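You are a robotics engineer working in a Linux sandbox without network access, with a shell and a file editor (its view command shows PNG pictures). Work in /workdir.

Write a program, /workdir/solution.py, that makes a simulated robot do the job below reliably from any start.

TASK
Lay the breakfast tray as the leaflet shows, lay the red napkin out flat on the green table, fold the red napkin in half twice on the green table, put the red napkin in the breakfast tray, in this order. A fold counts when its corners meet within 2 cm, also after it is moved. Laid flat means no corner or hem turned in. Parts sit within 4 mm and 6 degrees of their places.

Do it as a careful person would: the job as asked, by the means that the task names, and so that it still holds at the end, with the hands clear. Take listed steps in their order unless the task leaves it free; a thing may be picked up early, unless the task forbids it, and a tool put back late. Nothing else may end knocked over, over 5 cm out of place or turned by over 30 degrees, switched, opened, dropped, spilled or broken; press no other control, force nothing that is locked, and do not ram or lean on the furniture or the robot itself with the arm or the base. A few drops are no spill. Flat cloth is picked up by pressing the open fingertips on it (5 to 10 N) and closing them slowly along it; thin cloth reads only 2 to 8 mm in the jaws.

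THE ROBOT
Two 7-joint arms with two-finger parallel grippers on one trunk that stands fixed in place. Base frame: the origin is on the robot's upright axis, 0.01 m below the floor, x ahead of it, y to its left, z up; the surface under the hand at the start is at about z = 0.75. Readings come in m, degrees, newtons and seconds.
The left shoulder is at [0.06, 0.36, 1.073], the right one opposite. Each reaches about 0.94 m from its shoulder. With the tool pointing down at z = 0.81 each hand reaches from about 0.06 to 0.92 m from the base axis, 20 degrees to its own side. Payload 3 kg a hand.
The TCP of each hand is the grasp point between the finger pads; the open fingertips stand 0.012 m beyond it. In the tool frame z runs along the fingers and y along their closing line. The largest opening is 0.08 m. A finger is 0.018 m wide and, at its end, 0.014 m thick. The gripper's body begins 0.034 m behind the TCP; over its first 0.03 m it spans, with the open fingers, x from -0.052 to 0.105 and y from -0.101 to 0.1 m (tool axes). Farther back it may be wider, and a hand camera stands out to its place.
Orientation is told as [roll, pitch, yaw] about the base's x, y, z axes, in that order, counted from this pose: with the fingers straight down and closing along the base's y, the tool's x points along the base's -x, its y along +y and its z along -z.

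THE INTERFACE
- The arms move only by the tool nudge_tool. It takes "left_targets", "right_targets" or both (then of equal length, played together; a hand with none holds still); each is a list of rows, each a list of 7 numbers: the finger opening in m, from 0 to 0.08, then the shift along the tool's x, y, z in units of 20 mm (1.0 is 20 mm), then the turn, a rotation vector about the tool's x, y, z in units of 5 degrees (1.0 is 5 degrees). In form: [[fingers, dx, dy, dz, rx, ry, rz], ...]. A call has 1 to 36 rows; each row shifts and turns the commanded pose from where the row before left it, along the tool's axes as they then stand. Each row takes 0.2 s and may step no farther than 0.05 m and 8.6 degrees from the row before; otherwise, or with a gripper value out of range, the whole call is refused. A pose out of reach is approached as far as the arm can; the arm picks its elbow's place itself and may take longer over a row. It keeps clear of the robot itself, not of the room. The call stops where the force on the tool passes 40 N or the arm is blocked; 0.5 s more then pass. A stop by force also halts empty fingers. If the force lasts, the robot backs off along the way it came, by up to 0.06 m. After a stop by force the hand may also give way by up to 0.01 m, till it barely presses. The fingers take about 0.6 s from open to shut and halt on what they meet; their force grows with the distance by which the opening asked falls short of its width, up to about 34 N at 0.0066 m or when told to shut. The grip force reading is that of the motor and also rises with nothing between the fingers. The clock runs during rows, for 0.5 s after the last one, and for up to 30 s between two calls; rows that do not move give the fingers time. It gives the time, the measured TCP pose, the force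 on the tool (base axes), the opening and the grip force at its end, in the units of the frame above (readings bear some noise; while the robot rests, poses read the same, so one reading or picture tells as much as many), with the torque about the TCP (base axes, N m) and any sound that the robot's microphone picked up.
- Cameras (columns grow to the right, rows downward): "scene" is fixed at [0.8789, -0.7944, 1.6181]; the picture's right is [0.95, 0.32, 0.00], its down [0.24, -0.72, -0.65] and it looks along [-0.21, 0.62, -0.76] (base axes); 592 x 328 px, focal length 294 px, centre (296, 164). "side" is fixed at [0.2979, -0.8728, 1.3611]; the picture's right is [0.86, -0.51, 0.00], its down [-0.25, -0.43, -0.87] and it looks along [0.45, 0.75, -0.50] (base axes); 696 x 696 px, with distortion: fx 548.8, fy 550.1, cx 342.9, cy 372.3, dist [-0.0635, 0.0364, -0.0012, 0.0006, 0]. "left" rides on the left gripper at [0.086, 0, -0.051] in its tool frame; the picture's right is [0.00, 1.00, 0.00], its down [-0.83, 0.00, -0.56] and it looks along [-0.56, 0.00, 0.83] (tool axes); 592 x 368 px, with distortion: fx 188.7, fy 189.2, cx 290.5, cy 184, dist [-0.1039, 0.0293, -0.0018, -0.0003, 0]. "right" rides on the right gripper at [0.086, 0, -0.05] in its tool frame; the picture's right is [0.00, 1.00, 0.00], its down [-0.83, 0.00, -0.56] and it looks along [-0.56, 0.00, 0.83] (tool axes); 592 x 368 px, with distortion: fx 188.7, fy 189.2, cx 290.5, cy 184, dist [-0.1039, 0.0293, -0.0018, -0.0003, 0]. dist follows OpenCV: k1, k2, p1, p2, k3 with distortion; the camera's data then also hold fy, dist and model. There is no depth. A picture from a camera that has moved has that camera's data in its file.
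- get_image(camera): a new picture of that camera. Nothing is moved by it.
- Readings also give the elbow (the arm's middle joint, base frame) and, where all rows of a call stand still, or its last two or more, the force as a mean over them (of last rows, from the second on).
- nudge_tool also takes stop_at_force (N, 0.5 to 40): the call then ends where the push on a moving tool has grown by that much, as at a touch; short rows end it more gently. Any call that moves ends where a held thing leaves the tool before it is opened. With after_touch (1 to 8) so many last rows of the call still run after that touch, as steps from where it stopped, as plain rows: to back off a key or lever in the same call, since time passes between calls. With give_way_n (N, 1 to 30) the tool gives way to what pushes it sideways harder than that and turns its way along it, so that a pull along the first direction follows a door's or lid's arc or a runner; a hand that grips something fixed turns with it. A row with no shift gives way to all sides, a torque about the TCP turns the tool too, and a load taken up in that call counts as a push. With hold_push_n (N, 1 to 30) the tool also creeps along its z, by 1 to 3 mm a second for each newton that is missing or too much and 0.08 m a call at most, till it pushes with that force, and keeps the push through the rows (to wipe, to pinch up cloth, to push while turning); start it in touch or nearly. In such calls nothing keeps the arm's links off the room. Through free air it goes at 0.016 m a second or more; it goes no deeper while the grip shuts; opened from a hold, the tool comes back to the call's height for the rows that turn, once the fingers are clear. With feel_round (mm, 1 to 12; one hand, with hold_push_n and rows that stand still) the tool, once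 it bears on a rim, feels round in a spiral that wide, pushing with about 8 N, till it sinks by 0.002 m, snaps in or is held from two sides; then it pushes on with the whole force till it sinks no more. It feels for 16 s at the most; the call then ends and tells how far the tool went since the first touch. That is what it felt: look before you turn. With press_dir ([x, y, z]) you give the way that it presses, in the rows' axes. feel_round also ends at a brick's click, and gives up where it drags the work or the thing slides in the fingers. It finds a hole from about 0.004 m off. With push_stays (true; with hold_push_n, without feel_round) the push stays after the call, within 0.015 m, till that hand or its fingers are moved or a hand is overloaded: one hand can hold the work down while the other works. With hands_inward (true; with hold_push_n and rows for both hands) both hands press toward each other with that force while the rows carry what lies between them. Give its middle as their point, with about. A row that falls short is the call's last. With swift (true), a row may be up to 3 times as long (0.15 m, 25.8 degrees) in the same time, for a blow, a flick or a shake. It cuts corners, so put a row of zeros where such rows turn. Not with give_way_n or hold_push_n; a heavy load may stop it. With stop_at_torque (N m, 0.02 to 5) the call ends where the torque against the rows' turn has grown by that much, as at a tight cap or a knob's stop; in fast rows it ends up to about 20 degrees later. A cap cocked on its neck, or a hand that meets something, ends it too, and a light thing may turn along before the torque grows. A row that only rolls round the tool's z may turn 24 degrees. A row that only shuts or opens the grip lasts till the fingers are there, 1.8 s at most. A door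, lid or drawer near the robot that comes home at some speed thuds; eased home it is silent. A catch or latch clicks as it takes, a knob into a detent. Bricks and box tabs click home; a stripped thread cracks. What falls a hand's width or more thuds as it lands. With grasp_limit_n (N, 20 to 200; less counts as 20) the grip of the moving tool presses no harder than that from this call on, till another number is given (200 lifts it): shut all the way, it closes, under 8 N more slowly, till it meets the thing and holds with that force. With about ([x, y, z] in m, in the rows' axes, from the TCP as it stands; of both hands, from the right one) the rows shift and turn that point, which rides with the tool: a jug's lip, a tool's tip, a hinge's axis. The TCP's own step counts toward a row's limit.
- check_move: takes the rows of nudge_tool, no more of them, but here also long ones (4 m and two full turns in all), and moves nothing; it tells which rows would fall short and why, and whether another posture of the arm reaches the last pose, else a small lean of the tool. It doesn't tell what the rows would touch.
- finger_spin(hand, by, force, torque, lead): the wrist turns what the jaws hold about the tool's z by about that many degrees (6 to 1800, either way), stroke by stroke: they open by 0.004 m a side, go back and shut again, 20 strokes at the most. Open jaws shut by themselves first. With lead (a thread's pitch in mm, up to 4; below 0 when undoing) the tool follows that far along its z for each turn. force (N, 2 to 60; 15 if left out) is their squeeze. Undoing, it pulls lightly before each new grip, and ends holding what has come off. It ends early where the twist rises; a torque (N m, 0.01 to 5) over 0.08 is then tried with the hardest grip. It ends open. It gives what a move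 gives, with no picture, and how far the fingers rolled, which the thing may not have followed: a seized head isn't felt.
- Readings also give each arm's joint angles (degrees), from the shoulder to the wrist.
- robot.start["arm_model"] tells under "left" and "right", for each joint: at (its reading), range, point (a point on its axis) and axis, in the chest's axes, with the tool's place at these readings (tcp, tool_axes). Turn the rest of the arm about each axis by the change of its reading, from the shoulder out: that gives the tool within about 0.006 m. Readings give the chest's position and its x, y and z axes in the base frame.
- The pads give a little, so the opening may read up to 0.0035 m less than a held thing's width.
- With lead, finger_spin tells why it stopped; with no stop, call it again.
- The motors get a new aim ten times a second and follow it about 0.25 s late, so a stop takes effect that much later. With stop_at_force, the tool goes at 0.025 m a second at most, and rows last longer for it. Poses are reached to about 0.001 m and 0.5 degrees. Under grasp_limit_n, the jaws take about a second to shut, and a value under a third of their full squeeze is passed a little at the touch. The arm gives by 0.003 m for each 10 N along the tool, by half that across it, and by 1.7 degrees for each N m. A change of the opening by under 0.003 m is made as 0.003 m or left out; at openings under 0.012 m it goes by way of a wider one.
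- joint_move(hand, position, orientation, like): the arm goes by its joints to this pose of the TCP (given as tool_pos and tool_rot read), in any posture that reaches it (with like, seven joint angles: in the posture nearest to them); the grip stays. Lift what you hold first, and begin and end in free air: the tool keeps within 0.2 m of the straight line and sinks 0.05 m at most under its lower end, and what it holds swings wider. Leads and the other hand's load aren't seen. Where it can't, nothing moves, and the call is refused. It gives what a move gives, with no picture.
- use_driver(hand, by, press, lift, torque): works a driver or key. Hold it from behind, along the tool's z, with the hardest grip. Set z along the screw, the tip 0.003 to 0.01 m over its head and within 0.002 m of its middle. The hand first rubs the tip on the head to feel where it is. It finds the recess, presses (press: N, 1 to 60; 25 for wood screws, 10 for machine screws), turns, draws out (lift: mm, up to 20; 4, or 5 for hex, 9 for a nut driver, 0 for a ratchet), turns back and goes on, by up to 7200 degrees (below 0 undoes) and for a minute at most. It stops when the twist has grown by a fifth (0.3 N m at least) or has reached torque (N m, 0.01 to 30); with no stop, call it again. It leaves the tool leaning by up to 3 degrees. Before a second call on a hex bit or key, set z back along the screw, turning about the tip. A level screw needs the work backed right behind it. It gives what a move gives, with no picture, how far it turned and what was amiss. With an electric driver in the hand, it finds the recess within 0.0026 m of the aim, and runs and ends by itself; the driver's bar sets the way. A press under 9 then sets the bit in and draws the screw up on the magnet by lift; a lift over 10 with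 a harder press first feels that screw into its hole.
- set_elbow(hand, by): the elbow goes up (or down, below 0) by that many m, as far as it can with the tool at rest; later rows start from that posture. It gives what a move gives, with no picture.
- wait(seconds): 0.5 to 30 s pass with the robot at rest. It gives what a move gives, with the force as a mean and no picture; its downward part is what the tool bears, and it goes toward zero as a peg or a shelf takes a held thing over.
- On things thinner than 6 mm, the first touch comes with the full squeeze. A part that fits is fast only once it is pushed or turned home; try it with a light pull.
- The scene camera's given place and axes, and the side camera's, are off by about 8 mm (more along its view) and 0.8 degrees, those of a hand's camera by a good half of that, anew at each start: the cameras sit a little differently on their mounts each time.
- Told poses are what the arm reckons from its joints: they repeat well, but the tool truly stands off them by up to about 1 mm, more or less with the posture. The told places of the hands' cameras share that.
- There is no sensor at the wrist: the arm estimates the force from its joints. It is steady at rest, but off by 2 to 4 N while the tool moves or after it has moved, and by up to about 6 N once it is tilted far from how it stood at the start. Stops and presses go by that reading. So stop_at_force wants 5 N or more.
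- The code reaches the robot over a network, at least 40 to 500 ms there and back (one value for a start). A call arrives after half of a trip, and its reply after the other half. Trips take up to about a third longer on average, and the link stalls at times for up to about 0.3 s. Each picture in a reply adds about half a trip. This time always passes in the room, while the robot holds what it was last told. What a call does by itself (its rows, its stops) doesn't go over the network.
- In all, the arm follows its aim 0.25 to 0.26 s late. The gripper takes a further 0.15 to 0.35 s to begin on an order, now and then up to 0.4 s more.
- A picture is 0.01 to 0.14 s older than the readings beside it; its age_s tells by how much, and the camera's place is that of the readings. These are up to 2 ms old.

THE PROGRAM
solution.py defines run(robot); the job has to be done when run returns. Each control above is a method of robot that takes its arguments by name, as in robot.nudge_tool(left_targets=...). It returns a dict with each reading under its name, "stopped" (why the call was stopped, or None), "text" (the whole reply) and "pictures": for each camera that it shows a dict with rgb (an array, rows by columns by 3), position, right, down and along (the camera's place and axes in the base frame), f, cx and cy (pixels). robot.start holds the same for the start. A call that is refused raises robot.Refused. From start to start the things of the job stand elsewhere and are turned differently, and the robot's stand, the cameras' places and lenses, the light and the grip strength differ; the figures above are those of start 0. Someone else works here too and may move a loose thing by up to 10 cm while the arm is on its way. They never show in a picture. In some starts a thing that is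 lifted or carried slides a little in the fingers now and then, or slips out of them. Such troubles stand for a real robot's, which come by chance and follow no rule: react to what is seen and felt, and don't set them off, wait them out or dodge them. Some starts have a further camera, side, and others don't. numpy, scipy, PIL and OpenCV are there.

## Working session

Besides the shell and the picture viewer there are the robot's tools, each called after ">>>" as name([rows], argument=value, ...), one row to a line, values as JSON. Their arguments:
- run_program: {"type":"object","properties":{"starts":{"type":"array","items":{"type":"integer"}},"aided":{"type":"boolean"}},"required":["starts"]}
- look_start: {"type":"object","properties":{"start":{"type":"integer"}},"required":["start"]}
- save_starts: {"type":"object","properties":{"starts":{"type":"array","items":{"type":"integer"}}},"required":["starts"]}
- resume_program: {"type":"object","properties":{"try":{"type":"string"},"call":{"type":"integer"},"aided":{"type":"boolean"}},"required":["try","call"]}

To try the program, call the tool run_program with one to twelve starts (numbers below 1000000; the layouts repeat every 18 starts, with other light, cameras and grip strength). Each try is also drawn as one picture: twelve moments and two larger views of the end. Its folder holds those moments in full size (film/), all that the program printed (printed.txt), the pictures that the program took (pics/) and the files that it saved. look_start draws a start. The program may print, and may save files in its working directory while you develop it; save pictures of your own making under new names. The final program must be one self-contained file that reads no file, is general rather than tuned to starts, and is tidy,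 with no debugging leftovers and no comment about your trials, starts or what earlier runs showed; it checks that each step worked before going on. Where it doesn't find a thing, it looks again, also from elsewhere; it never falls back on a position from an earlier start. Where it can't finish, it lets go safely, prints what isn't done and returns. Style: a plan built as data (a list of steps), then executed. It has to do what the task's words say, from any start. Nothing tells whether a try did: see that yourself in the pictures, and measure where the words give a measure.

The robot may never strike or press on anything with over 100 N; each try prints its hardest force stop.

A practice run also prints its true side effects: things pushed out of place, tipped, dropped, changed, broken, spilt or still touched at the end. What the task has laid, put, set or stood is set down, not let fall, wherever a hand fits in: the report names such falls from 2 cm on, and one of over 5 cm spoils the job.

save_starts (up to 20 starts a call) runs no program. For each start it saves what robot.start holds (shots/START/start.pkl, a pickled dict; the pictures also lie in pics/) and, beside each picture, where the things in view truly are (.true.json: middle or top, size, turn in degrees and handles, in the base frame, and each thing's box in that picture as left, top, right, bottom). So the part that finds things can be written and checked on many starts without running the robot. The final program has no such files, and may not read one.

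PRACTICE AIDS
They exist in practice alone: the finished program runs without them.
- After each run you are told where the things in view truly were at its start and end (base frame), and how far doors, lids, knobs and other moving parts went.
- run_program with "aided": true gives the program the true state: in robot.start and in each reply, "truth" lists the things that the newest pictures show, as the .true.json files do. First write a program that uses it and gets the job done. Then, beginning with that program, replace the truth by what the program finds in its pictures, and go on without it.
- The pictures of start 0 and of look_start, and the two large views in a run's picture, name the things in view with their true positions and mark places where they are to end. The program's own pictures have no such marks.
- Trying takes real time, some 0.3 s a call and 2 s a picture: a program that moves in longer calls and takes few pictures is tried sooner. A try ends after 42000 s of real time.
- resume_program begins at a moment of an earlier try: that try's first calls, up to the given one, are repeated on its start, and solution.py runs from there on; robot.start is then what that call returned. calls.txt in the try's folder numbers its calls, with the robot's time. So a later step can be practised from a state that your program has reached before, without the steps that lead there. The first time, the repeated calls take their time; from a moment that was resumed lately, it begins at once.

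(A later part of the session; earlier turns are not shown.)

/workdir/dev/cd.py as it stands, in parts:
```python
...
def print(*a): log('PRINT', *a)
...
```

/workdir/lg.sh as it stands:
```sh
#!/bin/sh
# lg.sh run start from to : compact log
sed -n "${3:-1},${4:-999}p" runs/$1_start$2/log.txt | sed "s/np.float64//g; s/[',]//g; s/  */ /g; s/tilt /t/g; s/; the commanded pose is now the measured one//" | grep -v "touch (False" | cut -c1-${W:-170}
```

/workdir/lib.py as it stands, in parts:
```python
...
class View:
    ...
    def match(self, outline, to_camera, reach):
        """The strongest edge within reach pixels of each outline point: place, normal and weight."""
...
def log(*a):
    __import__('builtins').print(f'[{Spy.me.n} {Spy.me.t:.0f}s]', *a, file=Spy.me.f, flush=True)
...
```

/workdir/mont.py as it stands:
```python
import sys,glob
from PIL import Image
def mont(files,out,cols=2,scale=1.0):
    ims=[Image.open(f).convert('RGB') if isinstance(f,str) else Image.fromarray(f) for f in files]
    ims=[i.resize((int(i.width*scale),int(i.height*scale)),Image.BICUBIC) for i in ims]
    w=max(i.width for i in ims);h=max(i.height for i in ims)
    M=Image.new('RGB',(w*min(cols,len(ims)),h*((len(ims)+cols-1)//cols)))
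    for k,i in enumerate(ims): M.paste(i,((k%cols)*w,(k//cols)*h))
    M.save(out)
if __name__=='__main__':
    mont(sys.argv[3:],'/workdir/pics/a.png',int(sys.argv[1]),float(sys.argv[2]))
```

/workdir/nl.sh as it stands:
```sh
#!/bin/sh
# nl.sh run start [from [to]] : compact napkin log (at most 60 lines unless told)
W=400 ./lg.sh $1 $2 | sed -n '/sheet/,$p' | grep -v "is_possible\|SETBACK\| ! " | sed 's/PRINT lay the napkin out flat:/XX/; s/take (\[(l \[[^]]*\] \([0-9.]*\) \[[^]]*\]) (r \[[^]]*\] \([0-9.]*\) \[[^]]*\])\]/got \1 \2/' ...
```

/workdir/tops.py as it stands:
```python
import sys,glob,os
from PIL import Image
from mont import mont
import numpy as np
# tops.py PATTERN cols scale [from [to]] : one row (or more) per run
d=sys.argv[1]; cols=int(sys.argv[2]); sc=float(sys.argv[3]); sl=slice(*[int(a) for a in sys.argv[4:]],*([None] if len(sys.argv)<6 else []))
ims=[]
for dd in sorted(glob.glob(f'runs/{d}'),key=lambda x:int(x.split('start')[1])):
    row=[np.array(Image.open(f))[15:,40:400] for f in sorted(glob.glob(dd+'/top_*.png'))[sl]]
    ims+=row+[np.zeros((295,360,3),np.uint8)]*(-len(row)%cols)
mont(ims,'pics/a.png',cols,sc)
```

View /workdir/pics/a.png

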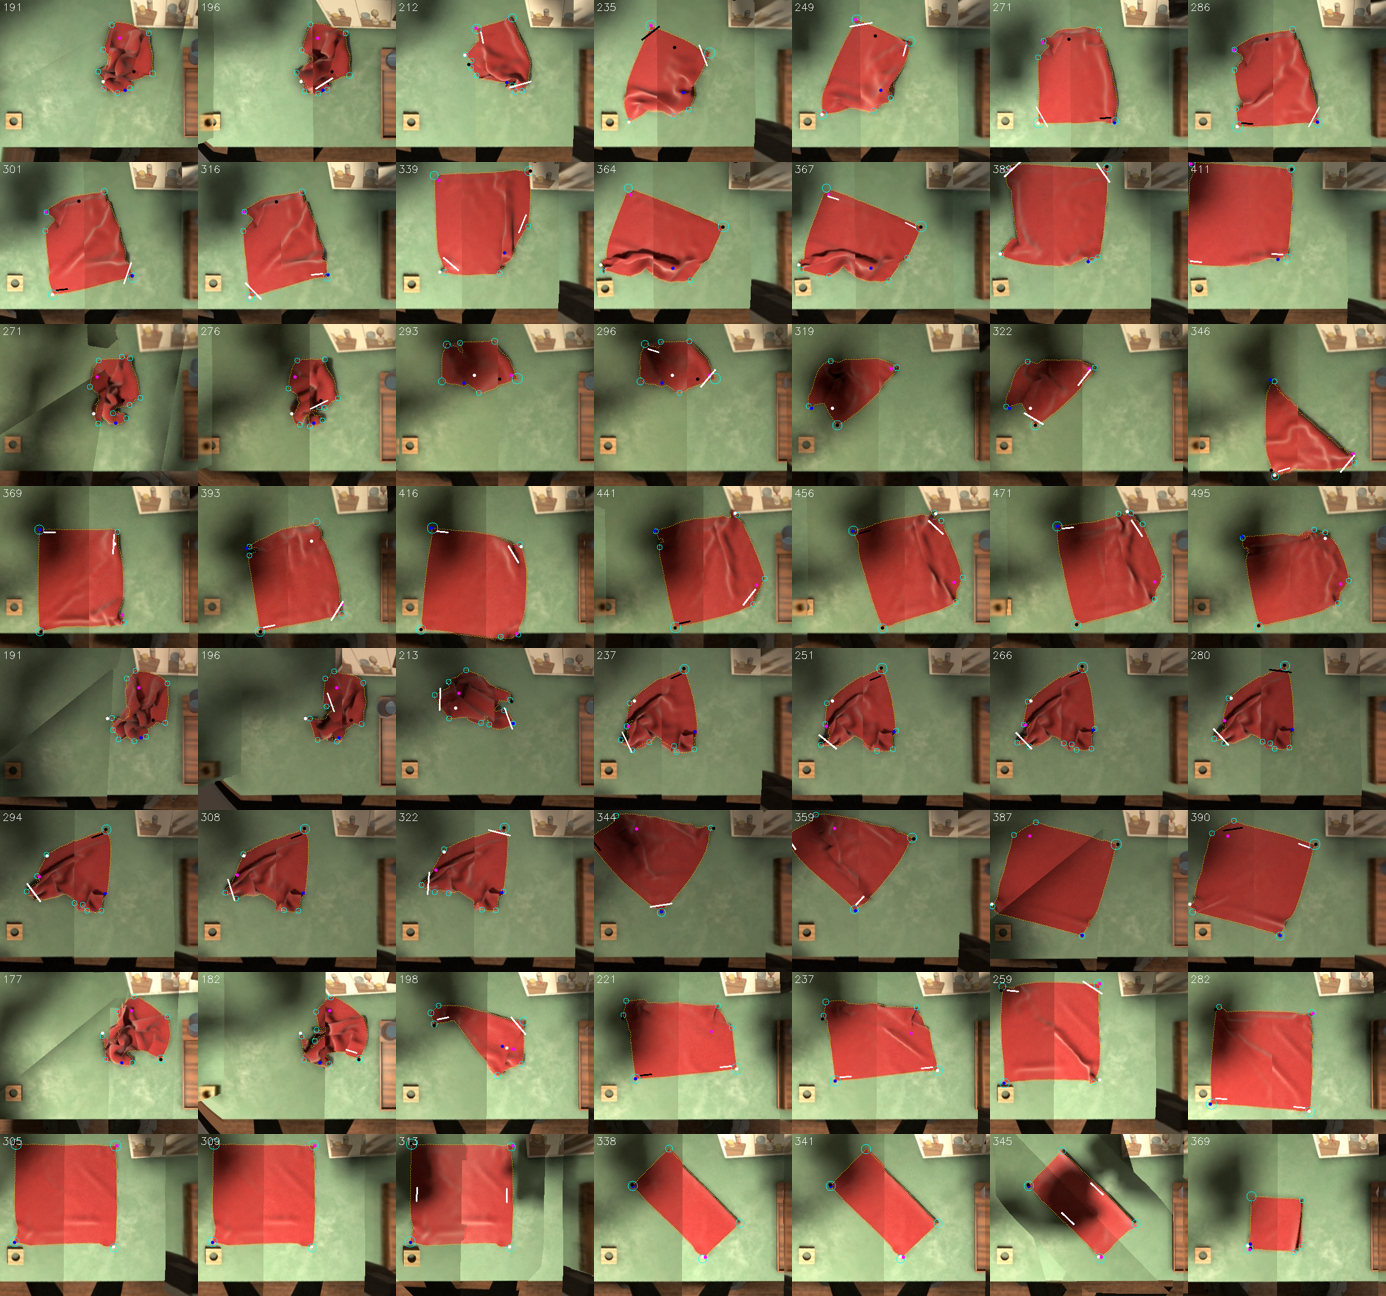

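```bash
cd /workdir && ./nl.sh 034 7 51 70; echo; W=110 ./nl.sh 034 1 1 200 | grep -v "sheet" | head -70
```

```text
[363 709s] lay ([-70 140] 2 [4.6 5.3] [[-148 108 9] [-144 97 0] [-158 97 0] [-163 99 4]])
[366 714s] push_over [[-189 107 8] [-184 97 0] [-199 96 0] [-203 98 4]]
[369 717s] sheet [191 192 192 185] 15 ([[-219 247 8] [-215 237 0] [-230 236 0] [-233 239 4]] 0.27 19)
[372 719s] sheet [191 192 192 185] 16 ([[-219 247 8] [-215 237 0] [-230 236 0] [-233 239 4]] 0.27 19)
[372 719s] packet_frame (PACKET [14 17 17 15 19 6])
[380 741s] sheet [196 191 190 189] 9 ([[-82 21 8] [-92 16 0] [-92 30 0] [-91 35 4]] 0.26 19)
[380 741s] packet_frame (PACKET [14 16 18 14 19 6])
[385 753s] PINCH r gap 0.045 1.8 [-177 -147] yaw 93 lean 0 sw 16
[391 770s] sheet [192 195 190 198] 8 ([[-99 -253 12] [-113 -231 6] [-117 -218 6] [-119 -219 17]] 0.26 32)
[391 770s] packet_frame (PACKET [26 39 39 14 17 11])
[392 774s] END real 1263

[201 362s] PINCH l gap 0.07 3.6 [-118 7] yaw 45 lean 0 sw 6
[206 380s] lay ([-169 13] -125 [3.4 79.9] [[-218 -49 1] [-16 -20 5] [-185 -64 3] [-258 51 1]])
[218 408s] PINCH l gap 0.04 1.9 [50 152] yaw -68 lean 0 sw 11
[218 408s] PINCH r gap 0.08 6.8 [-121 14] yaw 27 lean 0 sw 16
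[222 421s] stretch 0.237
[226 434s] lay ([-158 229] 192 [1.9 4.3] [[61 -103 1] [-8 98 29] [-155 53 1] [-249 -30 1]])
[230 443s] let_go_of_hem [[120 -108 1] [11 89 1] [-152 56 1] [-232 -29 1]]
[244 481s] PINCH l gap 0.08 MISS [65 259] yaw -131 lean 0 sw 16
[244 481s] PINCH r gap 0.08 79.9 [-15 68] yaw -57 lean 0 sw 11
[244 481s] XX the fingers did not catch the napkin
[255 506s] PINCH l gap 0.08 2.2 [96 214] yaw 21 lean 0 sw -10
[255 506s] PINCH r gap 0.04 3.7 [3 55] yaw 86 lean 0 sw 17
[259 515s] stretch 0.182
[263 530s] lay ([18 166] 12 [2.2 2.2] [[-329 114 1] [-315 -161 1] [-9 10 1] [14 100 37]])
[267 541s] let_go_of_hem [[-261 123 1] [-258 -155 1] [45 12 1] [35 80 8]]
[280 570s] PINCH l gap 0.08 80.0 [-239 277] yaw -49 lean 0 sw -8
[280 570s] PINCH r gap 0.04 MISS [-243 45] yaw 15 lean 0 sw -10
[280 570s] XX the fingers did not catch the napkin
[295 604s] PINCH l gap 0.04 MISS [-263 250] yaw 11 lean 0 sw -10
[295 604s] PINCH r gap 0.08 80.0 [-240 8] yaw 73 lean 0 sw 9
[295 604s] XX the fingers did not catch the napkin
[310 636s] PINCH l gap 0.04 MISS [-278 240] yaw 18 lean 0 sw -10
[310 636s] PINCH r gap 0.08 79.7 [-218 2] yaw 82 lean 0 sw 10
[310 636s] XX the fingers did not catch the napkin
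[322 663s] PINCH l gap 0.08 1.9 [-283 264] yaw -34 lean 0 sw -11
[322 663s] PINCH r gap 0.04 3.6 [-223 33] yaw 16 lean 0 sw -12
[326 674s] stretch 0.225
[330 688s] lay ([-158 220] 192 [1.9 2.0] [[5 -122 39] [-45 114 1] [-332 235 1] [-321 -106 1]])
[334 696s] let_go_of_hem [[66 -89 15] [5 151 1] [-292 243 1] [-259 -88 1]]
[347 721s] PINCH l gap 0.07 2.4 [-185 265] yaw -29 lean 0 sw 12
[347 721s] PINCH r gap 0.07 2.2 [-39 5] yaw 81 lean 0 sw 17
[351 730s] stretch 0.338
[355 744s] lay ([-158 247] 192 [2.4 2.0] [[8 -192 86] [-29 88 1] [-87 217 1] [-260 -64 1]])
[359 753s] let_go_of_hem [[52 -192 49] [61 67 1] [-89 251 1] [-205 -84 1]]
[373 780s] PINCH l gap 0.04 2.0 [55 316] yaw -8 lean 0 sw -12
[373 780s] PINCH r gap 0.04 1.9 [-43 35] yaw -13 lean 0 sw 13
[377 788s] stretch 0.259
[381 804s] lay ([135 229] 12 [2.0 2.0] [[-297 202 17] [-320 -122 3] [17 -134 23] [16 125 22]])
[385 813s] let_go_of_hem [[-263 199 14] [-290 -122 3] [58 -178 1] [45 168 1]]
[395 837s] PINCH l gap 0.08 1.7 [160 383] yaw 55 lean 0 sw -12
[395 837s] PINCH r gap 0.08 1.7 [147 54] yaw -43 lean -9 sw 3
[399 848s] stretch 0.338
[403 861s] lay ([135 238] 12 [1.7 1.7] [[-329 207 2] [-321 -130 3] [3 -176 49] [7 175 60]])
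[407 871s] let_go_of_hem [[-299 237 1] [-283 -100 3] [46 -149 1] [27 192 33]]
[417 895s] PINCH l gap 0.04 2.0 [-176 436] yaw 6 lean 0 sw -10
[417 895s] PINCH r gap 0.04 2.0 [-150 140] yaw 11 lean 0 sw 12
[421 905s] stretch 0.266
[425 919s] lay ([-158 229] 192 [2.0 2.0] [[11 -143 19] [4 139 3] [-274 239 1] [-328 -108 1]])
[429 929s] let_go_of_hem [[40 -182 1] [52 179 1] [-260 242 1] [-287 -104 1]]
[440 954s] PINCH l gap 0.04 1.5 [145 308] yaw 5 lean 0 sw -11
[440 954s] PINCH r gap 0.07 2.0 [85 26] yaw -42 lean -15 sw 6
[444 962s] stretch 0.285
[448 975s] lay ([135 229] 12 [1.5 2.0] [[-345 174 2] [-274 -151 3] [35 -157 32] [-24 163 17]])
[452 983s] XX the arm fell short
[467 1016s] PINCH l gap 0.04 MISS [-193 354] yaw 18 lean 0 sw -10
[467 1016s] PINCH r gap 0.07 69.9 [-74 83] yaw 83 lean 0 sw 13
[467 1016s] XX the fingers did not catch the napkin
[479 1041s] PINCH l gap 0.07 2.6 [102 385] yaw -113 lean 0 sw 19
[479 1041s] PINCH r gap 0.04 3.4 [162 122] yaw 19 lean -15 sw 5
[483 1049s] stretch 0.259
[487 1061s] lay ([135 238] 12 [2.6 2.0] [[-279 228 6] [-313 -121 23] [29 -142 38] [22 147 59]])
[491 1069s] let_go_of_hem [[-167 247 8] [-256 -85 23] [67 -181 9] [92 125 1]]
[502 1092s] PINCH l gap 0.04 1.9 [-54 445] yaw -11 lean 0 sw -12
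[502 1092s] PINCH r gap 0.07 4.8 [-113 149] yaw 60 lean 0 sw 13
[506 1100s] stretch 0.287
[510 1114s] lay ([-158 247] 192 [1.9 2.2] [[18 -157 23] [26 163 50] [-282 216 10] [-318 -126 1]])
[514 1123s] let_go_of_hem [[55 -201 1] [114 145 14] [-219 230 9] [-275 -105 1]]
[525 1148s] PINCH l gap 0.04 1.9 [131 329] yaw 2 lean 0 sw -12
[525 1148s] PINCH r gap 0.08 1.9 [63 32] yaw -44 lean -3 sw 8
[529 1157s] stretch 0.293
```

```bash
cd /workdir && for s in 1 2 3 5 7 8 11 17; do grep -h PINCH runs/034_start$s/log.txt; done | awk '{k=$4" "$6; n[k]++; if($7=="MISS") m[k]++; else if ($7>12) w[k]++} END{for(k in n) print k, n[k], "miss", m[k]+0, "wide", w[k]+0}' | sort; cat runs/034_start*/log.txt | grep PRINT | sed 's/^.*PRINT//; s/[0-9]\+/N/g' | cut -c1-140 | sort | uniq -c | sort -rn | head -30
```

```text
l 0.04 55 miss 15 wide 2
l 0.05 2 miss 0 wide 0
l 0.06 2 miss 0 wide 0
l 0.07 15 miss 1 wide 1
l 0.08 29 miss 1 wide 12
r 0.04 40 miss 16 wide 3
r 0.045 1 miss 0 wide 0
r 0.05 2 miss 0 wide 0
r 0.06 2 miss 0 wide 0
r 0.07 22 miss 0 wide 5
r 0.08 33 miss 1 wide 9
     31  lay the napkin out flat: the fingers did not catch the napkin
     22  lay the napkin out flat: the napkin is nowhere to be seen
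     21  fold the napkin in half: the napkin does not lie ready for this fold
      8  lay the napkin out flat: the arm fell short
      2  not done: put the napkin in the tray
      2  not done: fold the napkin in half again
      2  not done: fold the napkin in half
      2  lay the napkin out flat: stopped in row N (right hand): the force on the tool passed its limit at N N (the readings are from after the stop
      1  stand the juice glass in the tray: the juice glass is no longer where it was
      1  stand the egg cup in the tray: stopped in row N (right hand): the held thing left the tool; the commanded pose is now the measured one
      1  not done: lay the napkin out flat
      1  lay the napkin out flat: stopped in row N (left hand): the arm was blocked (arm near the other arm); the commanded pose is now the measured
      1  lay the napkin out flat: it found no way there; nothing moved
      1  fold the napkin in half again: the fold is askew
```

```bash
cd /workdir && grep -h "PINCH.*gap 0.04 " runs/034_start*/log.txt | sed 's/[][,]/ /g' | awk '{m=($7=="MISS"); a=$11; if(a<0)a=-a; if(a>90)a=180-a; k=(a<12?"a<12":a<25?"a<25":a<65?"a<65":"a>65"); n[k]++; mm[k]+=m; s=($15<0?"in":"out"); n[s]++; mm[s]+=m; x=($8<-150?"near":$8>50?"far":"mid"); n[x]++; mm[x]+=m; l=($13==0?"upright":"lean"); n[l]++; mm[l]+=m} END{for(k in n) print k,n[k],mm[k]}' | sort; sed -n '/^\[271/,/^\[281/p' runs/034_start1/log.txt | cut -c1-330; echo; grep -h "force on the tool passed\|blocked" runs/034_start3/log.txt | cut -c1-200 | head -16
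```

```text
a<12 46 13
a<25 36 14
a<65 10 4
a>65 3 0
far 15 6
in 43 18
lean 6 3
mid 28 4
near 52 21
out 52 13
upright 89 28
[271 547s] sheet [326 291 355 189] 21 ([[-263, 290, 1], [-260, 11, 1], [43, 179, 1], [31, 275, 1]], 0.64, 25)
[272 547s] is_possible True
[276 563s]   ! nudge_tool ['the right forearm leant on something, up to 41 N']
[277 564s]   ! nudge_tool ['the right forearm leant on something, up to 40 N', 'stopped in row 2 (right hand): the arm was blocked (forearm on the other arm); the commanded pose is now the measured one']
[278 565s]   ! nudge_tool ['the left forearm leant on something, up to 8 N']
[279 569s]   ! nudge_tool ['the left forearm leant on something, up to 16 N']
[280 570s] PINCH l gap 0.08 80.0 [-239, 277] yaw -49 lean 0 sw -8
[280 570s] PINCH r gap 0.04 MISS [-243, 45] yaw 15 lean 0 sw -10
[280 570s] PRINT lay the napkin out flat: the fingers did not catch the napkin
[286 580s] sheet [307 304 356 199] 16 ([[-275, 286, 2], [-258, -5, 2], [43, 179, 1], [3, 299, 1]], 0.63, 27)
[287 580s] is_possible True
[291 594s]   ! nudge_tool ['stopped in row 10 (right hand): the force on the tool passed its limit at 51 N (the readings are from after the stop); the commanded pose is now the measured one']
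[295 604s] PINCH l gap 0.04 MISS [-263, 250] yaw 11 lean 0 sw -10
[295 604s] PINCH r gap 0.08 80.0 [-240, 8] yaw 73 lean 0 sw 9
[295 604s] PRINT lay the napkin out flat: the fingers did not catch the napkin
[301 615s] sheet [332 310 332 196] 20 ([[-297, 274, 4], [-229, -16, 2], [43, 179, 1], [3, 299, 1]], 0.64, 34)
[302 615s] is_possible True
[306 628s]   ! nudge_tool ['stopped in row 9 (right hand): the force on the tool passed its limit at 50 N (the readings are from after the stop); the commanded pose is now the measured one']
[310 636s] PINCH l gap 0.04 MISS [-278, 240] yaw 18 lean 0 sw -10
[310 636s] PINCH r gap 0.08 79.7 [-218, 2] yaw 82 lean 0 sw 10
[310 636s] PRINT lay the napkin out flat: the fingers did not catch the napkin
[316 648s] sheet [337 304 321 194] 21 ([[-306, 276, 4], [-224, -7, 2], [42, 179, 1], [3, 299, 1]], 0.63, 35)
[316 648s] is_possible False
[317 648s] is_possible True
[321 661s]   ! nudge_tool ['stopped in row 13 (left hand): the force on the tool passed its limit at 40 N (the readings are from after the stop); the commanded pose is now the measured one']
[322 663s] PINCH l gap 0.08 1.9 [-283, 264] yaw -34 lean 0 sw -11
[322 663s] PINCH r gap 0.04 3.6 [-223, 33] yaw 16 lean 0 sw -12
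[326 674s] stretch 0.225
[330 688s] lay ([-158, 220], 192, [1.9, 2.0], [[5, -122, 39], [-45, 114, 1], [-332, 235, 1], [-321, -106, 1]])
[334 696s] let_go_of_hem [[66, -89, 15], [5, 151, 1], [-292, 243, 1], [-259, -88, 1]]
[339 704s] sheet [365 217 397 362] 27 ([[-214, 306, 14], [-144, 70, 2], [154, -23, 1], [121, 308, 1]], 0.83, 30)
[340 704s] is_possible False
[341 704s] is_possible False
[342 704s] is_possible True
[347 721s] PINCH l gap 0.07 2.4 [-185, 265] yaw -29 lean 0 sw 12
[347 721s] PINCH r gap 0.07 2.2 [-39, 5] yaw 81 lean 0 sw 17
[351 730s] stretch 0.338
[355 744s] lay ([-158, 247], 192, [2.4, 2.0], [[8, -192, 86], [-29, 88, 1], [-87, 217, 1], [-260, -64, 1]])
[359 753s] let_go_of_hem [[52, -192, 49], [61, 67, 1], [-89, 251, 1], [-205, -84, 1]]
[364 760s] sheet [321 329 242 383] 27 ([[-189, 440, 49], [-200, 179, 1], [-50, -4, 1], [67, 331, 1]], 0.7, 49)
[367 763s] sheet [321 328 241 383] 30 ([[-189, 440, 49], [-200, 179, 1], [-50, -4, 1], [67, 331, 1]], 0.7, 49)
[368 763s] is_possible True
[373 780s] PINCH l gap 0.04 2.0 [55, 316] yaw -8 lean 0 sw -12
[373 780s] PINCH r gap 0.04 1.9 [-43, 35] yaw -13 lean 0 sw 13
[377 788s] stretch 0.259
[381 804s] lay ([135, 229], 12, [2.0, 2.0], [[-297, 202, 17], [-320, -122, 3], [17, -134, 23], [16, 125, 22]])
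[385 813s] let_go_of_hem [[-263, 199, 14], [-290, -122, 3], [58, -178, 1], [45, 168, 1]]
[389 819s] sheet [346 341 331 374] 36 ([[-149, 429, 14], [-176, 108, 3], [170, 41, 1], [158, 392, 1]], 0.88, 34)
[390 819s] is_possible True
[394 836s]   ! nudge_tool ['stopped in row 12 (right hand): the held thing left the tool; the commanded pose is now the measured one']
[395 837s] PINCH l gap 0.08 1.7 [160, 383] yaw 55 lean 0 sw -12
[395 837s] PINCH r gap 0.08 1.7 [147, 54] yaw -43 lean -9 sw 3
[399 848s] stretch 0.338
[403 861s] lay ([135, 238], 12, [1.7, 1.7], [[-329, 207, 2], [-321, -130, 3], [3, -176, 49], [7, 175, 60]])
[407 871s] let_go_of_hem [[-299, 237, 1], [-283, -100, 3], [46, -149, 1], [27, 192, 33]]
[411 878s] sheet [376 373 325 363] 12 ([[-184, 476, 1], [-168, 139, 3], [160, 89, 1], [179, 454, 1]], 0.95, 21)
[412 878s] is_possible True
[417 895s] PINCH l gap 0.04 2.0 [-176, 436] yaw 6 lean 0 sw -10
[417 895s] PINCH r gap 0.04 2.0 [-150, 140] yaw 11 lean 0 sw 12
[421 905s] stretch 0.266
[425 919s] lay ([-158, 229], 192, [2.0, 2.0], [[11, -143, 19], [4, 139, 3], [-274, 239, 1], [-328, -108, 1]])
[429 929s] let_go_of_hem [[40, -182, 1], [52, 179, 1], [-260, 242, 1], [-287, -104, 1]]
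[434 937s] sheet [371 341 333 366] 16 ([[-196, 400, 2], [-191, 54, 1], [121, -12, 1], [148, 333, 1]], 0.93, 24)
[435 937s] is_possible True
[439 952s]   ! nudge_tool ['stopped in row 18 (left hand): the held thing left the tool; the commanded pose is now the measured one']
[440 954s] PINCH l gap 0.04 1.5 [145, 308] yaw 5 lean 0 sw -11
[440 954s] PINCH r gap 0.07 2.0 [85, 26] yaw -42 lean -15 sw 6
[444 962s] stretch 0.285
[448 975s] lay ([135, 229], 12, [1.5, 2.0], [[-345, 174, 2], [-274, -151, 3], [35, -157, 32], [-24, 163, 17]])
[452 983s]   ! nudge_tool ['right hand out of reach, approached as far as the arm can: row 2 (row 2: the arm is stretched; short by 0.003 m and 0.0 degrees)']
[452 983s] SETBACK in let_go_of_hem the arm fell short
[452 983s] PRINT lay the napkin out flat: the arm fell short
[458 994s] sheet [361 347 300 315] 19 ([[-213, 395, 3], [-129, 75, 3], [173, 89, 3], [117, 401, 1]], 0.85, 27)
[459 994s] is_possible True
[467 1016s] PINCH l gap 0.04 MISS [-193, 354] yaw 18 lean 0 sw -10
[467 1016s] PINCH r gap 0.07 69.9 [-74, 83] yaw 83 lean 0 sw 13
[467 1016s] PRINT lay the napkin out flat: the fingers did not catch the napkin
[473 1026s] sheet [364 333 318 339] 15 ([[-215, 359, 5], [-127, 76, 3], [200, 95, 2], [121, 405, 1]], 0.84, 24)
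[474 1026s] is_possible True
[479 1041s] PINCH l gap 0.07 2.6 [102, 385] yaw -113 lean 0 sw 19
[479 1041s] PINCH r gap 0.04 3.4 [162, 122] yaw 19 lean -15 sw 5
[483 1049s] stretch 0.259
[487 1061s] lay ([135, 238], 12, [2.6, 2.0], [[-279, 228, 6], [-313, -121, 23], [29, -142, 38], [22, 147, 59]])
[491 1069s] let_go_of_hem [[-167, 247, 8], [-256, -85, 23], [67, -181, 9], [92, 125, 1]]
[496 1076s] sheet [333 378 349 304] 22 ([[-51, 486, 8], [-142, 154, 23], [183, 56, 8], [217, 362, 2]], 0.86, 25)
[497 1076s] is_possible True
[502 1092s] PINCH l gap 0.04 1.9 [-54, 445] yaw -11 lean 0 sw -12
[502 1092s] PINCH r gap 0.07 4.8 [-113, 149] yaw 60 lean 0 sw 13
[506 1100s] stretch 0.287
[510 1114s] lay ([-158, 247], 192, [1.9, 2.2], [[18, -157, 23], [26, 163, 50], [-282, 216, 10], [-318, -126, 1]])
[514 1123s] let_go_of_hem [[55, -201, 1], [114, 145, 14], [-219, 230, 9], [-275, -105, 1]]
[519 1130s] sheet [362 357 353 360] 18 ([[-194, 455, 1], [-250, 102, 16], [80, 17, 9], [137, 352, 1]], 0.94, 22)
[520 1130s] is_possible True
[525 1148s] PINCH l gap 0.04 1.9 [131, 329] yaw 2 lean 0 sw -12
[525 1148s] PINCH r gap 0.08 1.9 [63, 32] yaw -44 lean -3 sw 8
[529 1157s] stretch 0.293
[533 1171s] lay ([135, 247], 12, [1.9, 1.9], [[-318, 225, 1], [-331, -143, 19], [10, -157, 50], [0, 152, 10]])
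[537 1180s]   ! nudge_tool ['right hand out of reach, approached as far as the arm can: row 8 (row 8: the arm is stretched; short by 0.001 m and 0.0 degrees)']
[537 1180s] let_go_of_hem [[-282, 246, 1], [-292, -117, 19], [61, -134, 5], [39, 189, 1]]
[542 1188s] sheet [346 374 358 344] 20 ([[-167, 494, 1], [-177, 130, 19], [176, 113, 5], [157, 441, 1]], 0.94, 19)
[542 1188s] END real 2064

[228 464s]   ! nudge_tool ['stopped in row 4 (left hand): the arm was blocked (arm near the other arm); the commanded pose is now the measured one']
[228 464s] SETBACK in let_go_of_hem stopped in row 4 (left hand): the arm was blocked (arm near the other arm); the commanded pose is now the measured one
[228 464s] PRINT lay the napkin out flat: stopped in row 4 (left hand): the arm was blocked (arm near the other arm); the commanded pose is now the measured one
[242 501s]   ! nudge_tool ['stopped in row 10 (left hand): the force on the tool passed its limit at 50 N (the readings are from after the stop); the commanded pose is now the measured one']
[245 507s]   ! nudge_tool ['stopped in row 12 (left hand): the force on the tool passed its limit at 46 N (the readings are from after the stop); the commanded pose is now the measured one']
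[256 529s]   ! nudge_tool ['stopped in row 10 (left hand): the force on the tool passed its limit at 40 N (the readings are from after the stop); the commanded pose is now the measured one']
[271 560s]   ! nudge_tool ['stopped in row 3 (left hand): the force on the tool passed its limit at 40 N (the readings are from after the stop); the commanded pose is now the measured one']
[274 567s]   ! nudge_tool ['stopped in row 15 (left hand): the force on the tool passed its limit at 40 N (the readings are from after the stop); the commanded pose is now the measured one']
[285 590s]   ! nudge_tool ['stopped in row 8 (left hand): the force on the tool passed its limit at 70 N (the readings are from after the stop); the commanded pose is now the measured one']
[299 624s]   ! nudge_tool ['stopped in row 9 (left hand): the force on the tool passed its limit at 40 N (the readings are from after the stop); the commanded pose is now the measured one']
[313 654s]   ! nudge_tool ['stopped in row 9 (left hand): the force on the tool passed its limit at 40 N (the readings are from after the stop); the commanded pose is now the measured one']
[409 892s]   ! nudge_tool ['stopped in row 10 (left hand): the force on the tool passed its limit at 40 N (the readings are from after the stop); the commanded pose is now the measured one']
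[470 1052s]   ! nudge_tool ['stopped in row 4 (left hand): the force on the tool passed its limit at 72 N (the readings are from after the stop); the commanded pose is now the measured one']
[485 1084s]   ! nudge_tool ['stopped in row 3 (left hand): the force on the tool passed its limit at 74 N (the readings are from after the stop); the commanded pose is now the measured one']
[488 1089s]   ! nudge_tool ['stopped in row 4 (left hand): the force on the tool passed its limit at 66 N (the readings are from after the stop); the commanded pose is now the measured one']
[500 1115s]   ! nudge_tool ['stopped in row 4 (left hand): the force on the tool passed its limit at 84 N (the readings are from after the stop); the commanded pose is now the measured one']
```

```bash
cd /workdir && python3 tops.py '034_start[58]' 8 0.48 0 16 && cp pics/a.png pics/b.png && python3 tops.py '034_start1[17]' 8 0.48 0 16 && python3 -c "
from PIL import Image
a,b=Image.open('pics/b.png'),Image.open('pics/a.png'); c=Image.new('RGB',(a.width,a.height+b.height)); c.paste(a,(0,0)); c.paste(b,(0,a.height)); c.save('pics/a.png')"
```

```text
(no output)
```

View /workdir/pics/a.png

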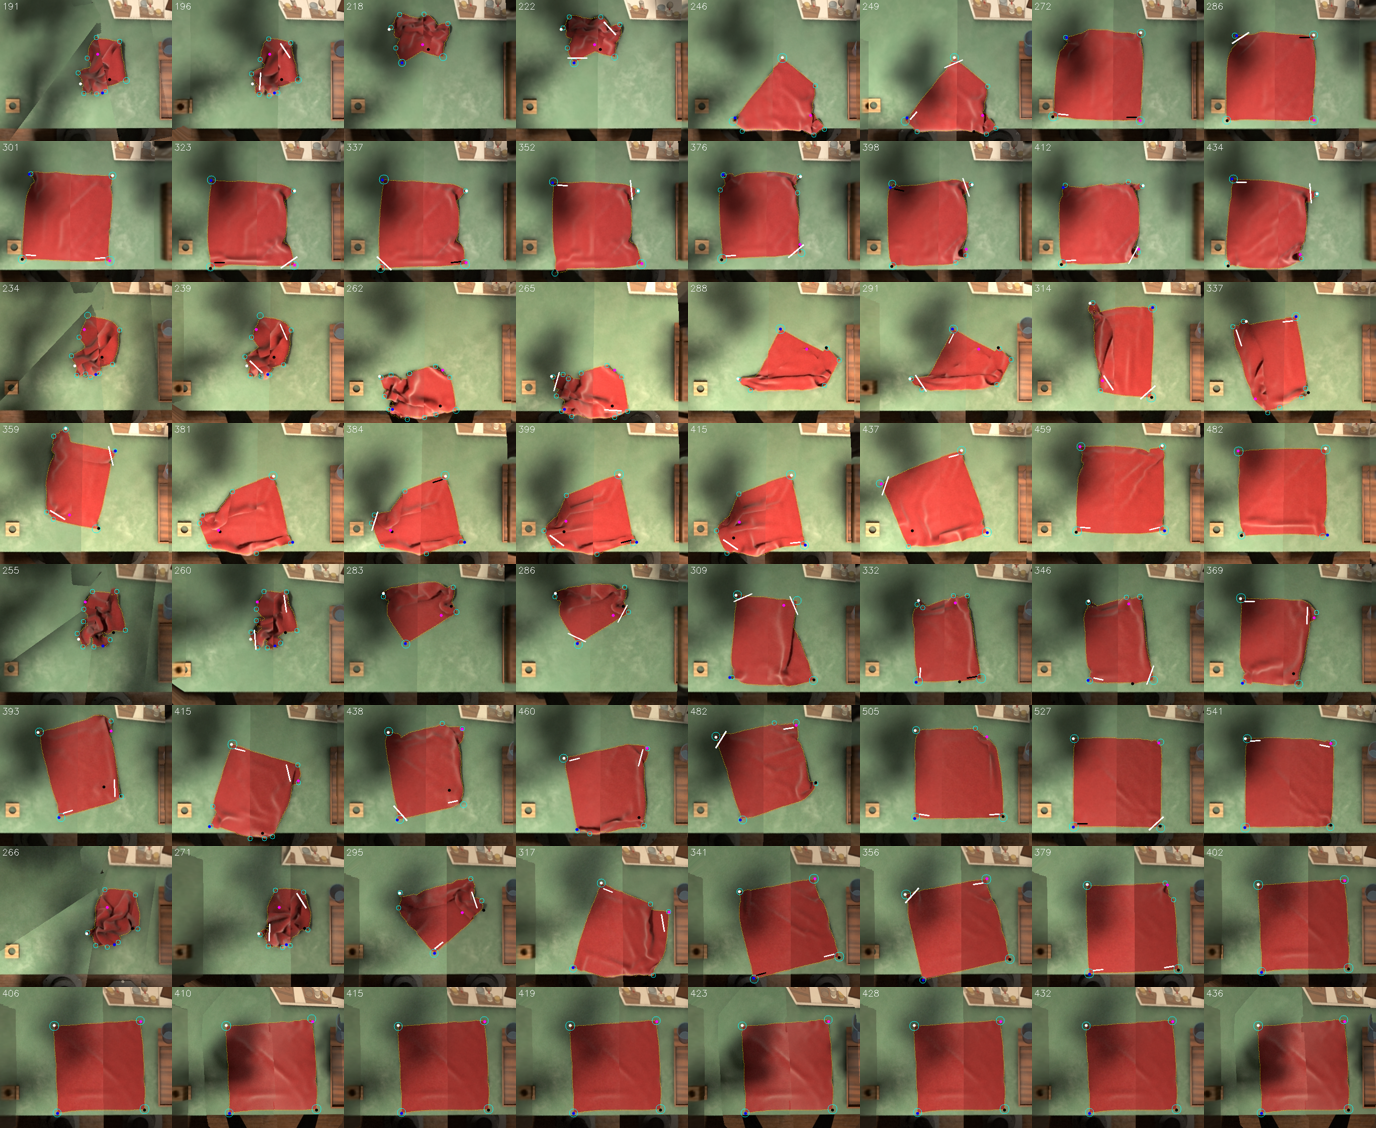

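```bash
cd /workdir && cat > t4.py <<'E'
import re,glob,sys
run=sys.argv[1]
clean=[];ab=[]
for f in sorted(glob.glob(f'runs/{run}_start*/log.txt')):
    s=f.split('start')[1].split('/')[0]
    L=[(int(m[1]),m[2]) for m in (re.match(r'\[(\d+) \d+s\] (.*)',l) for l in open(f)) if m]
    for n,t in L:
        if t.startswith('PINCH') and 'gap 0.04 ' in t:
            st=[u for k,u in L if n-5<=k<=n and ('passed its' in u or 'blocked' in u)]
            (ab if st else clean).append((s,n,t))
        if 'passed its' in t and t.strip().startswith('!'):
            nxt=[(k-n,u[:52]) for k,u in L if k>=n and not u.strip().startswith('!') and (not u.startswith('PINCH') or u[6]==re.search(r'\((\w)',t)[1])][:1]
            print(s,n,re.search(r'row \d+ \(\w',t)[0],re.search(r'at (\d+) N',t)[1],nxt)
print('aborted',len(ab),sum('MISS' in x[2] for x in ab),'clean',len(clean),sum('MISS' in x[2] for x in clean))
for x in clean:
    if 'MISS' in x[2]: print(x[0],x[1],x[2][6:])
E
python3 t4.py 034
```

```text
1 240 row 8 (r 40 [(4, 'PINCH r gap 0.08 79.9 [-15, 68] yaw -57 lean 0 sw 11')]
1 291 row 10 (r 51 [(4, 'PINCH r gap 0.08 80.0 [-240, 8] yaw 73 lean 0 sw 9')]
1 306 row 9 (r 50 [(4, 'PINCH r gap 0.08 79.7 [-218, 2] yaw 82 lean 0 sw 10')]
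1 321 row 13 (l 40 [(1, 'PINCH l gap 0.08 1.9 [-283, 264] yaw -34 lean 0 sw -')]
11 303 row 6 (r 40 [(1, 'let_go_of_hem [[-322, -130, 1], [-3, -122, 21], [-38')]
11 443 row 16 (l 44 [(1, 'PINCH l gap 0.08 1.5 [-268, 227] yaw -41 lean 0 sw 1')]
11 532 row 11 (r 50 [(4, 'PINCH r gap 0.08 80.0 [-311, -58] yaw 49 lean 0 sw 1')]
11 535 row 15 (r 40 [(1, 'PINCH r gap 0.08 80.0 [-311, -58] yaw 49 lean 0 sw 1')]
17 361 row 13 (l 40 [(1, 'PINCH l gap 0.08 1.5 [-19, 246] yaw 56 lean 0 sw -14')]
3 242 row 10 (l 50 [(4, 'PINCH l gap 0.08 79.5 [-157, 344] yaw -62 lean 0 sw ')]
3 245 row 12 (l 46 [(1, 'PINCH l gap 0.08 79.5 [-157, 344] yaw -62 lean 0 sw ')]
3 256 row 10 (l 40 [(4, 'PINCH l gap 0.08 79.9 [-156, 335] yaw -36 lean 0 sw ')]
3 271 row 3 (l 40 [(4, 'PINCH l gap 0.08 79.9 [-151, 341] yaw -43 lean 0 sw ')]
3 274 row 15 (l 40 [(1, 'PINCH l gap 0.08 79.9 [-151, 341] yaw -43 lean 0 sw ')]
3 285 row 8 (l 70 [(4, 'PINCH l gap 0.08 79.9 [-137, 345] yaw -45 lean 0 sw ')]
3 299 row 9 (l 40 [(4, 'PINCH l gap 0.08 79.9 [-114, 342] yaw -50 lean 0 sw ')]
3 313 row 9 (l 40 [(4, 'PINCH l gap 0.08 79.8 [-104, 343] yaw -70 lean 0 sw ')]
3 409 row 10 (l 40 [(4, 'PINCH l gap 0.08 79.9 [-171, 440] yaw -49 lean 0 sw ')]
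3 470 row 4 (l 72 [(4, 'PINCH l gap 0.04 MISS [-275, 303] yaw -8 lean 9 sw 4')]
3 485 row 3 (l 74 [(4, 'PINCH l gap 0.04 MISS [-270, 305] yaw -4 lean 9 sw 4')]
3 488 row 4 (l 66 [(1, 'PINCH l gap 0.04 MISS [-270, 305] yaw -4 lean 9 sw 4')]
3 500 row 4 (l 84 [(4, 'PINCH l gap 0.04 MISS [-270, 305] yaw 0 lean 9 sw 4')]
3 503 row 4 (l 57 [(1, 'PINCH l gap 0.04 MISS [-270, 305] yaw 0 lean 9 sw 4')]
5 267 row 5 (r 40 [(0, 'SETBACK in let_go_of_hem stopped in row 5 (right han')]
5 328 row 11 (r 47 [(4, 'PINCH r gap 0.08 80.0 [-321, -24] yaw 23 lean 0 sw 1')]
5 331 row 15 (r 48 [(1, 'PINCH r gap 0.08 80.0 [-321, -24] yaw 23 lean 0 sw 1')]
5 342 row 10 (l 40 [(4, 'PINCH l gap 0.08 80.0 [-325, 297] yaw -54 lean 0 sw ')]
5 381 row 14 (r 40 [(1, 'PINCH r gap 0.08 1.6 [-274, 13] yaw 28 lean 0 sw -11')]
5 417 row 11 (r 57 [(1, 'PINCH r gap 0.08 5.2 [-290, 42] yaw 50 lean 0 sw 15')]
5 461 row 11 (r 47 [(4, 'PINCH r gap 0.08 79.8 [-265, 8] yaw 46 lean 0 sw 10')]
5 477 row 12 (r 40 [(1, 'PINCH r gap 0.08 2.0 [-272, 21] yaw 39 lean 0 sw -11')]
5 489 row 9 (r 52 [(1, 'let_go_of_hem [[-279, 182, 1], [-316, -181, 1], [58,')]
7 277 row 7 (r 40 [(0, 'SETBACK in let_go_of_hem stopped in row 7 (right han')]
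8 270 row 10 (l 45 [(1, 'PINCH l gap 0.08 21.8 [-231, 293] yaw -111 lean 0 sw')]
8 296 row 10 (l 40 [(1, 'PINCH l gap 0.08 3.3 [-238, 207] yaw -61 lean 0 sw 1')]
8 319 row 16 (r 47 [(1, 'PINCH r gap 0.08 2.2 [-276, -22] yaw 36 lean 0 sw -1')]
8 389 row 7 (l 46 [(4, 'PINCH l gap 0.08 79.9 [-225, 333] yaw 67 lean 0 sw 3')]
aborted 31 21 clean 64 10
1 467 l gap 0.04 MISS [-193, 354] yaw 18 lean 0 sw -10
11 341 r gap 0.04 MISS [-288, -6] yaw 15 lean 0 sw -11
17 350 l gap 0.04 MISS [-349, 158] yaw 23 lean 0 sw -9
2 450 l gap 0.04 MISS [-311, 134] yaw 23 lean 0 sw -10
2 465 l gap 0.04 MISS [19, 199] yaw 25 lean 0 sw -13
3 353 l gap 0.04 MISS [55, 455] yaw -49 lean 0 sw -15
5 281 r gap 0.04 MISS [-304, 48] yaw -13 lean 0 sw -10
5 295 r gap 0.04 MISS [30, 43] yaw -12 lean 0 sw -12
5 407 l gap 0.04 MISS [-17, 301] yaw -24 lean 0 sw 13
8 408 r gap 0.04 MISS [-310, 2] yaw 9 lean 0 sw -9
```

```bash
cd /workdir
cat > t5.py <<'E'
import re,glob,sys,ast,numpy as np
for f in sorted(glob.glob(f'runs/{sys.argv[1]}_start*/log.txt')):
    out=[]
    for l in open(f):
        m=re.match(r'\[\d+ \d+s\] lay (.*)',l)
        if m:
            _,h,g,c=ast.literal_eval(m[1]); c=np.array(c,float); o=c[np.argsort(c[:,0])]
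            if o[1,0]<-240 and o[2,0]>-60 and abs(o[0,1]-o[1,1])>320:
                d=o[2:].mean(0)-o[:2].mean(0); out.append(((h+90)%180-90,round((h+np.degrees(np.arctan2(d[1],d[0]))+90)%180-90)))
    print(f[9:17],out)
E
python3 t5.py 034; grep -n "nowhere" runs/034_start5/log.txt | head -1; awk '/nowhere/{exit} {print}' runs/034_start5/log.txt | tail -14 | cut -c1-220
```

```text
start1/l [(12, -1), (12, 4), (12, 5), (12, 0), (12, 10), (12, 3), (12, 5), (12, 4)]
start11/ [(6, 10), (6, 9)]
start17/ [(8, 14), (8, 11), (8, 11)]
start2/l [(10, 16)]
start3/l [(3, -9), (3, -5), (3, -6), (3, 3)]
start5/l [(-12, -20), (-12, -13), (-12, -12), (-12, -12), (-12, -17), (-12, -11), (-12, -14)]
start7/l [(2, 4), (2, -2), (2, 2)]
start8/l [(-5, -3), (-5, -6)]
167:[517 1099s] PRINT lay the napkin out flat: the napkin is nowhere to be seen
[482 1020s] stretch 0.266
[486 1032s] lay ([-293, 157], 168, [1.8, 2.0], [[-302, 194, 1], [-358, -164, 1], [9, -136, 13], [8, 143, 41]])
[489 1037s]   ! nudge_tool ['stopped in row 9 (right hand): the force on the tool passed its limit at 52 N (the readings are from after the stop); the commanded pose is now the measured one']
[490 1039s] let_go_of_hem [[-279, 182, 1], [-316, -181, 1], [58, -170, 1], [6, 137, 9]]
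[495 1047s] sheet [374 311 340 337] 20 ([[6, -25, 1], [43, 338, 1], [-327, 332, 5], [-279, 20, 9]], 0.87, 28)
[496 1047s] is_possible True
[501 1064s] PINCH l gap 0.04 1.8 [30, 296] yaw -11 lean 0 sw 9
[501 1064s] PINCH r gap 0.08 2.0 [7, 2] yaw -61 lean 0 sw -13
[505 1074s] stretch 0.28
[507 1079s]   ! nudge_tool ['right hand out of reach, approached as far as the arm can: row 7 (row 7: joint 3, 7 at its end (1 is at the shoulder); short by 0.007 m and 2.0 degrees)']
[509 1082s]   ! nudge_tool ['right hand out of reach, approached as far as the arm can: row 1 (row 1: joint 3, 7 at its end (1 is at the shoulder); short by 0.011 m and 1.0 degrees)']
[509 1082s] SETBACK in lay the arm fell short
[509 1082s] PRINT lay the napkin out flat: the arm fell short
[511 1087s]   ! nudge_tool ['right hand out of reach, approached as far as the arm can: row 13 (row 13: joint 3, 7 at its end (1 is at the shoulder); short by 0.006 m and 1.0 degrees)']
```

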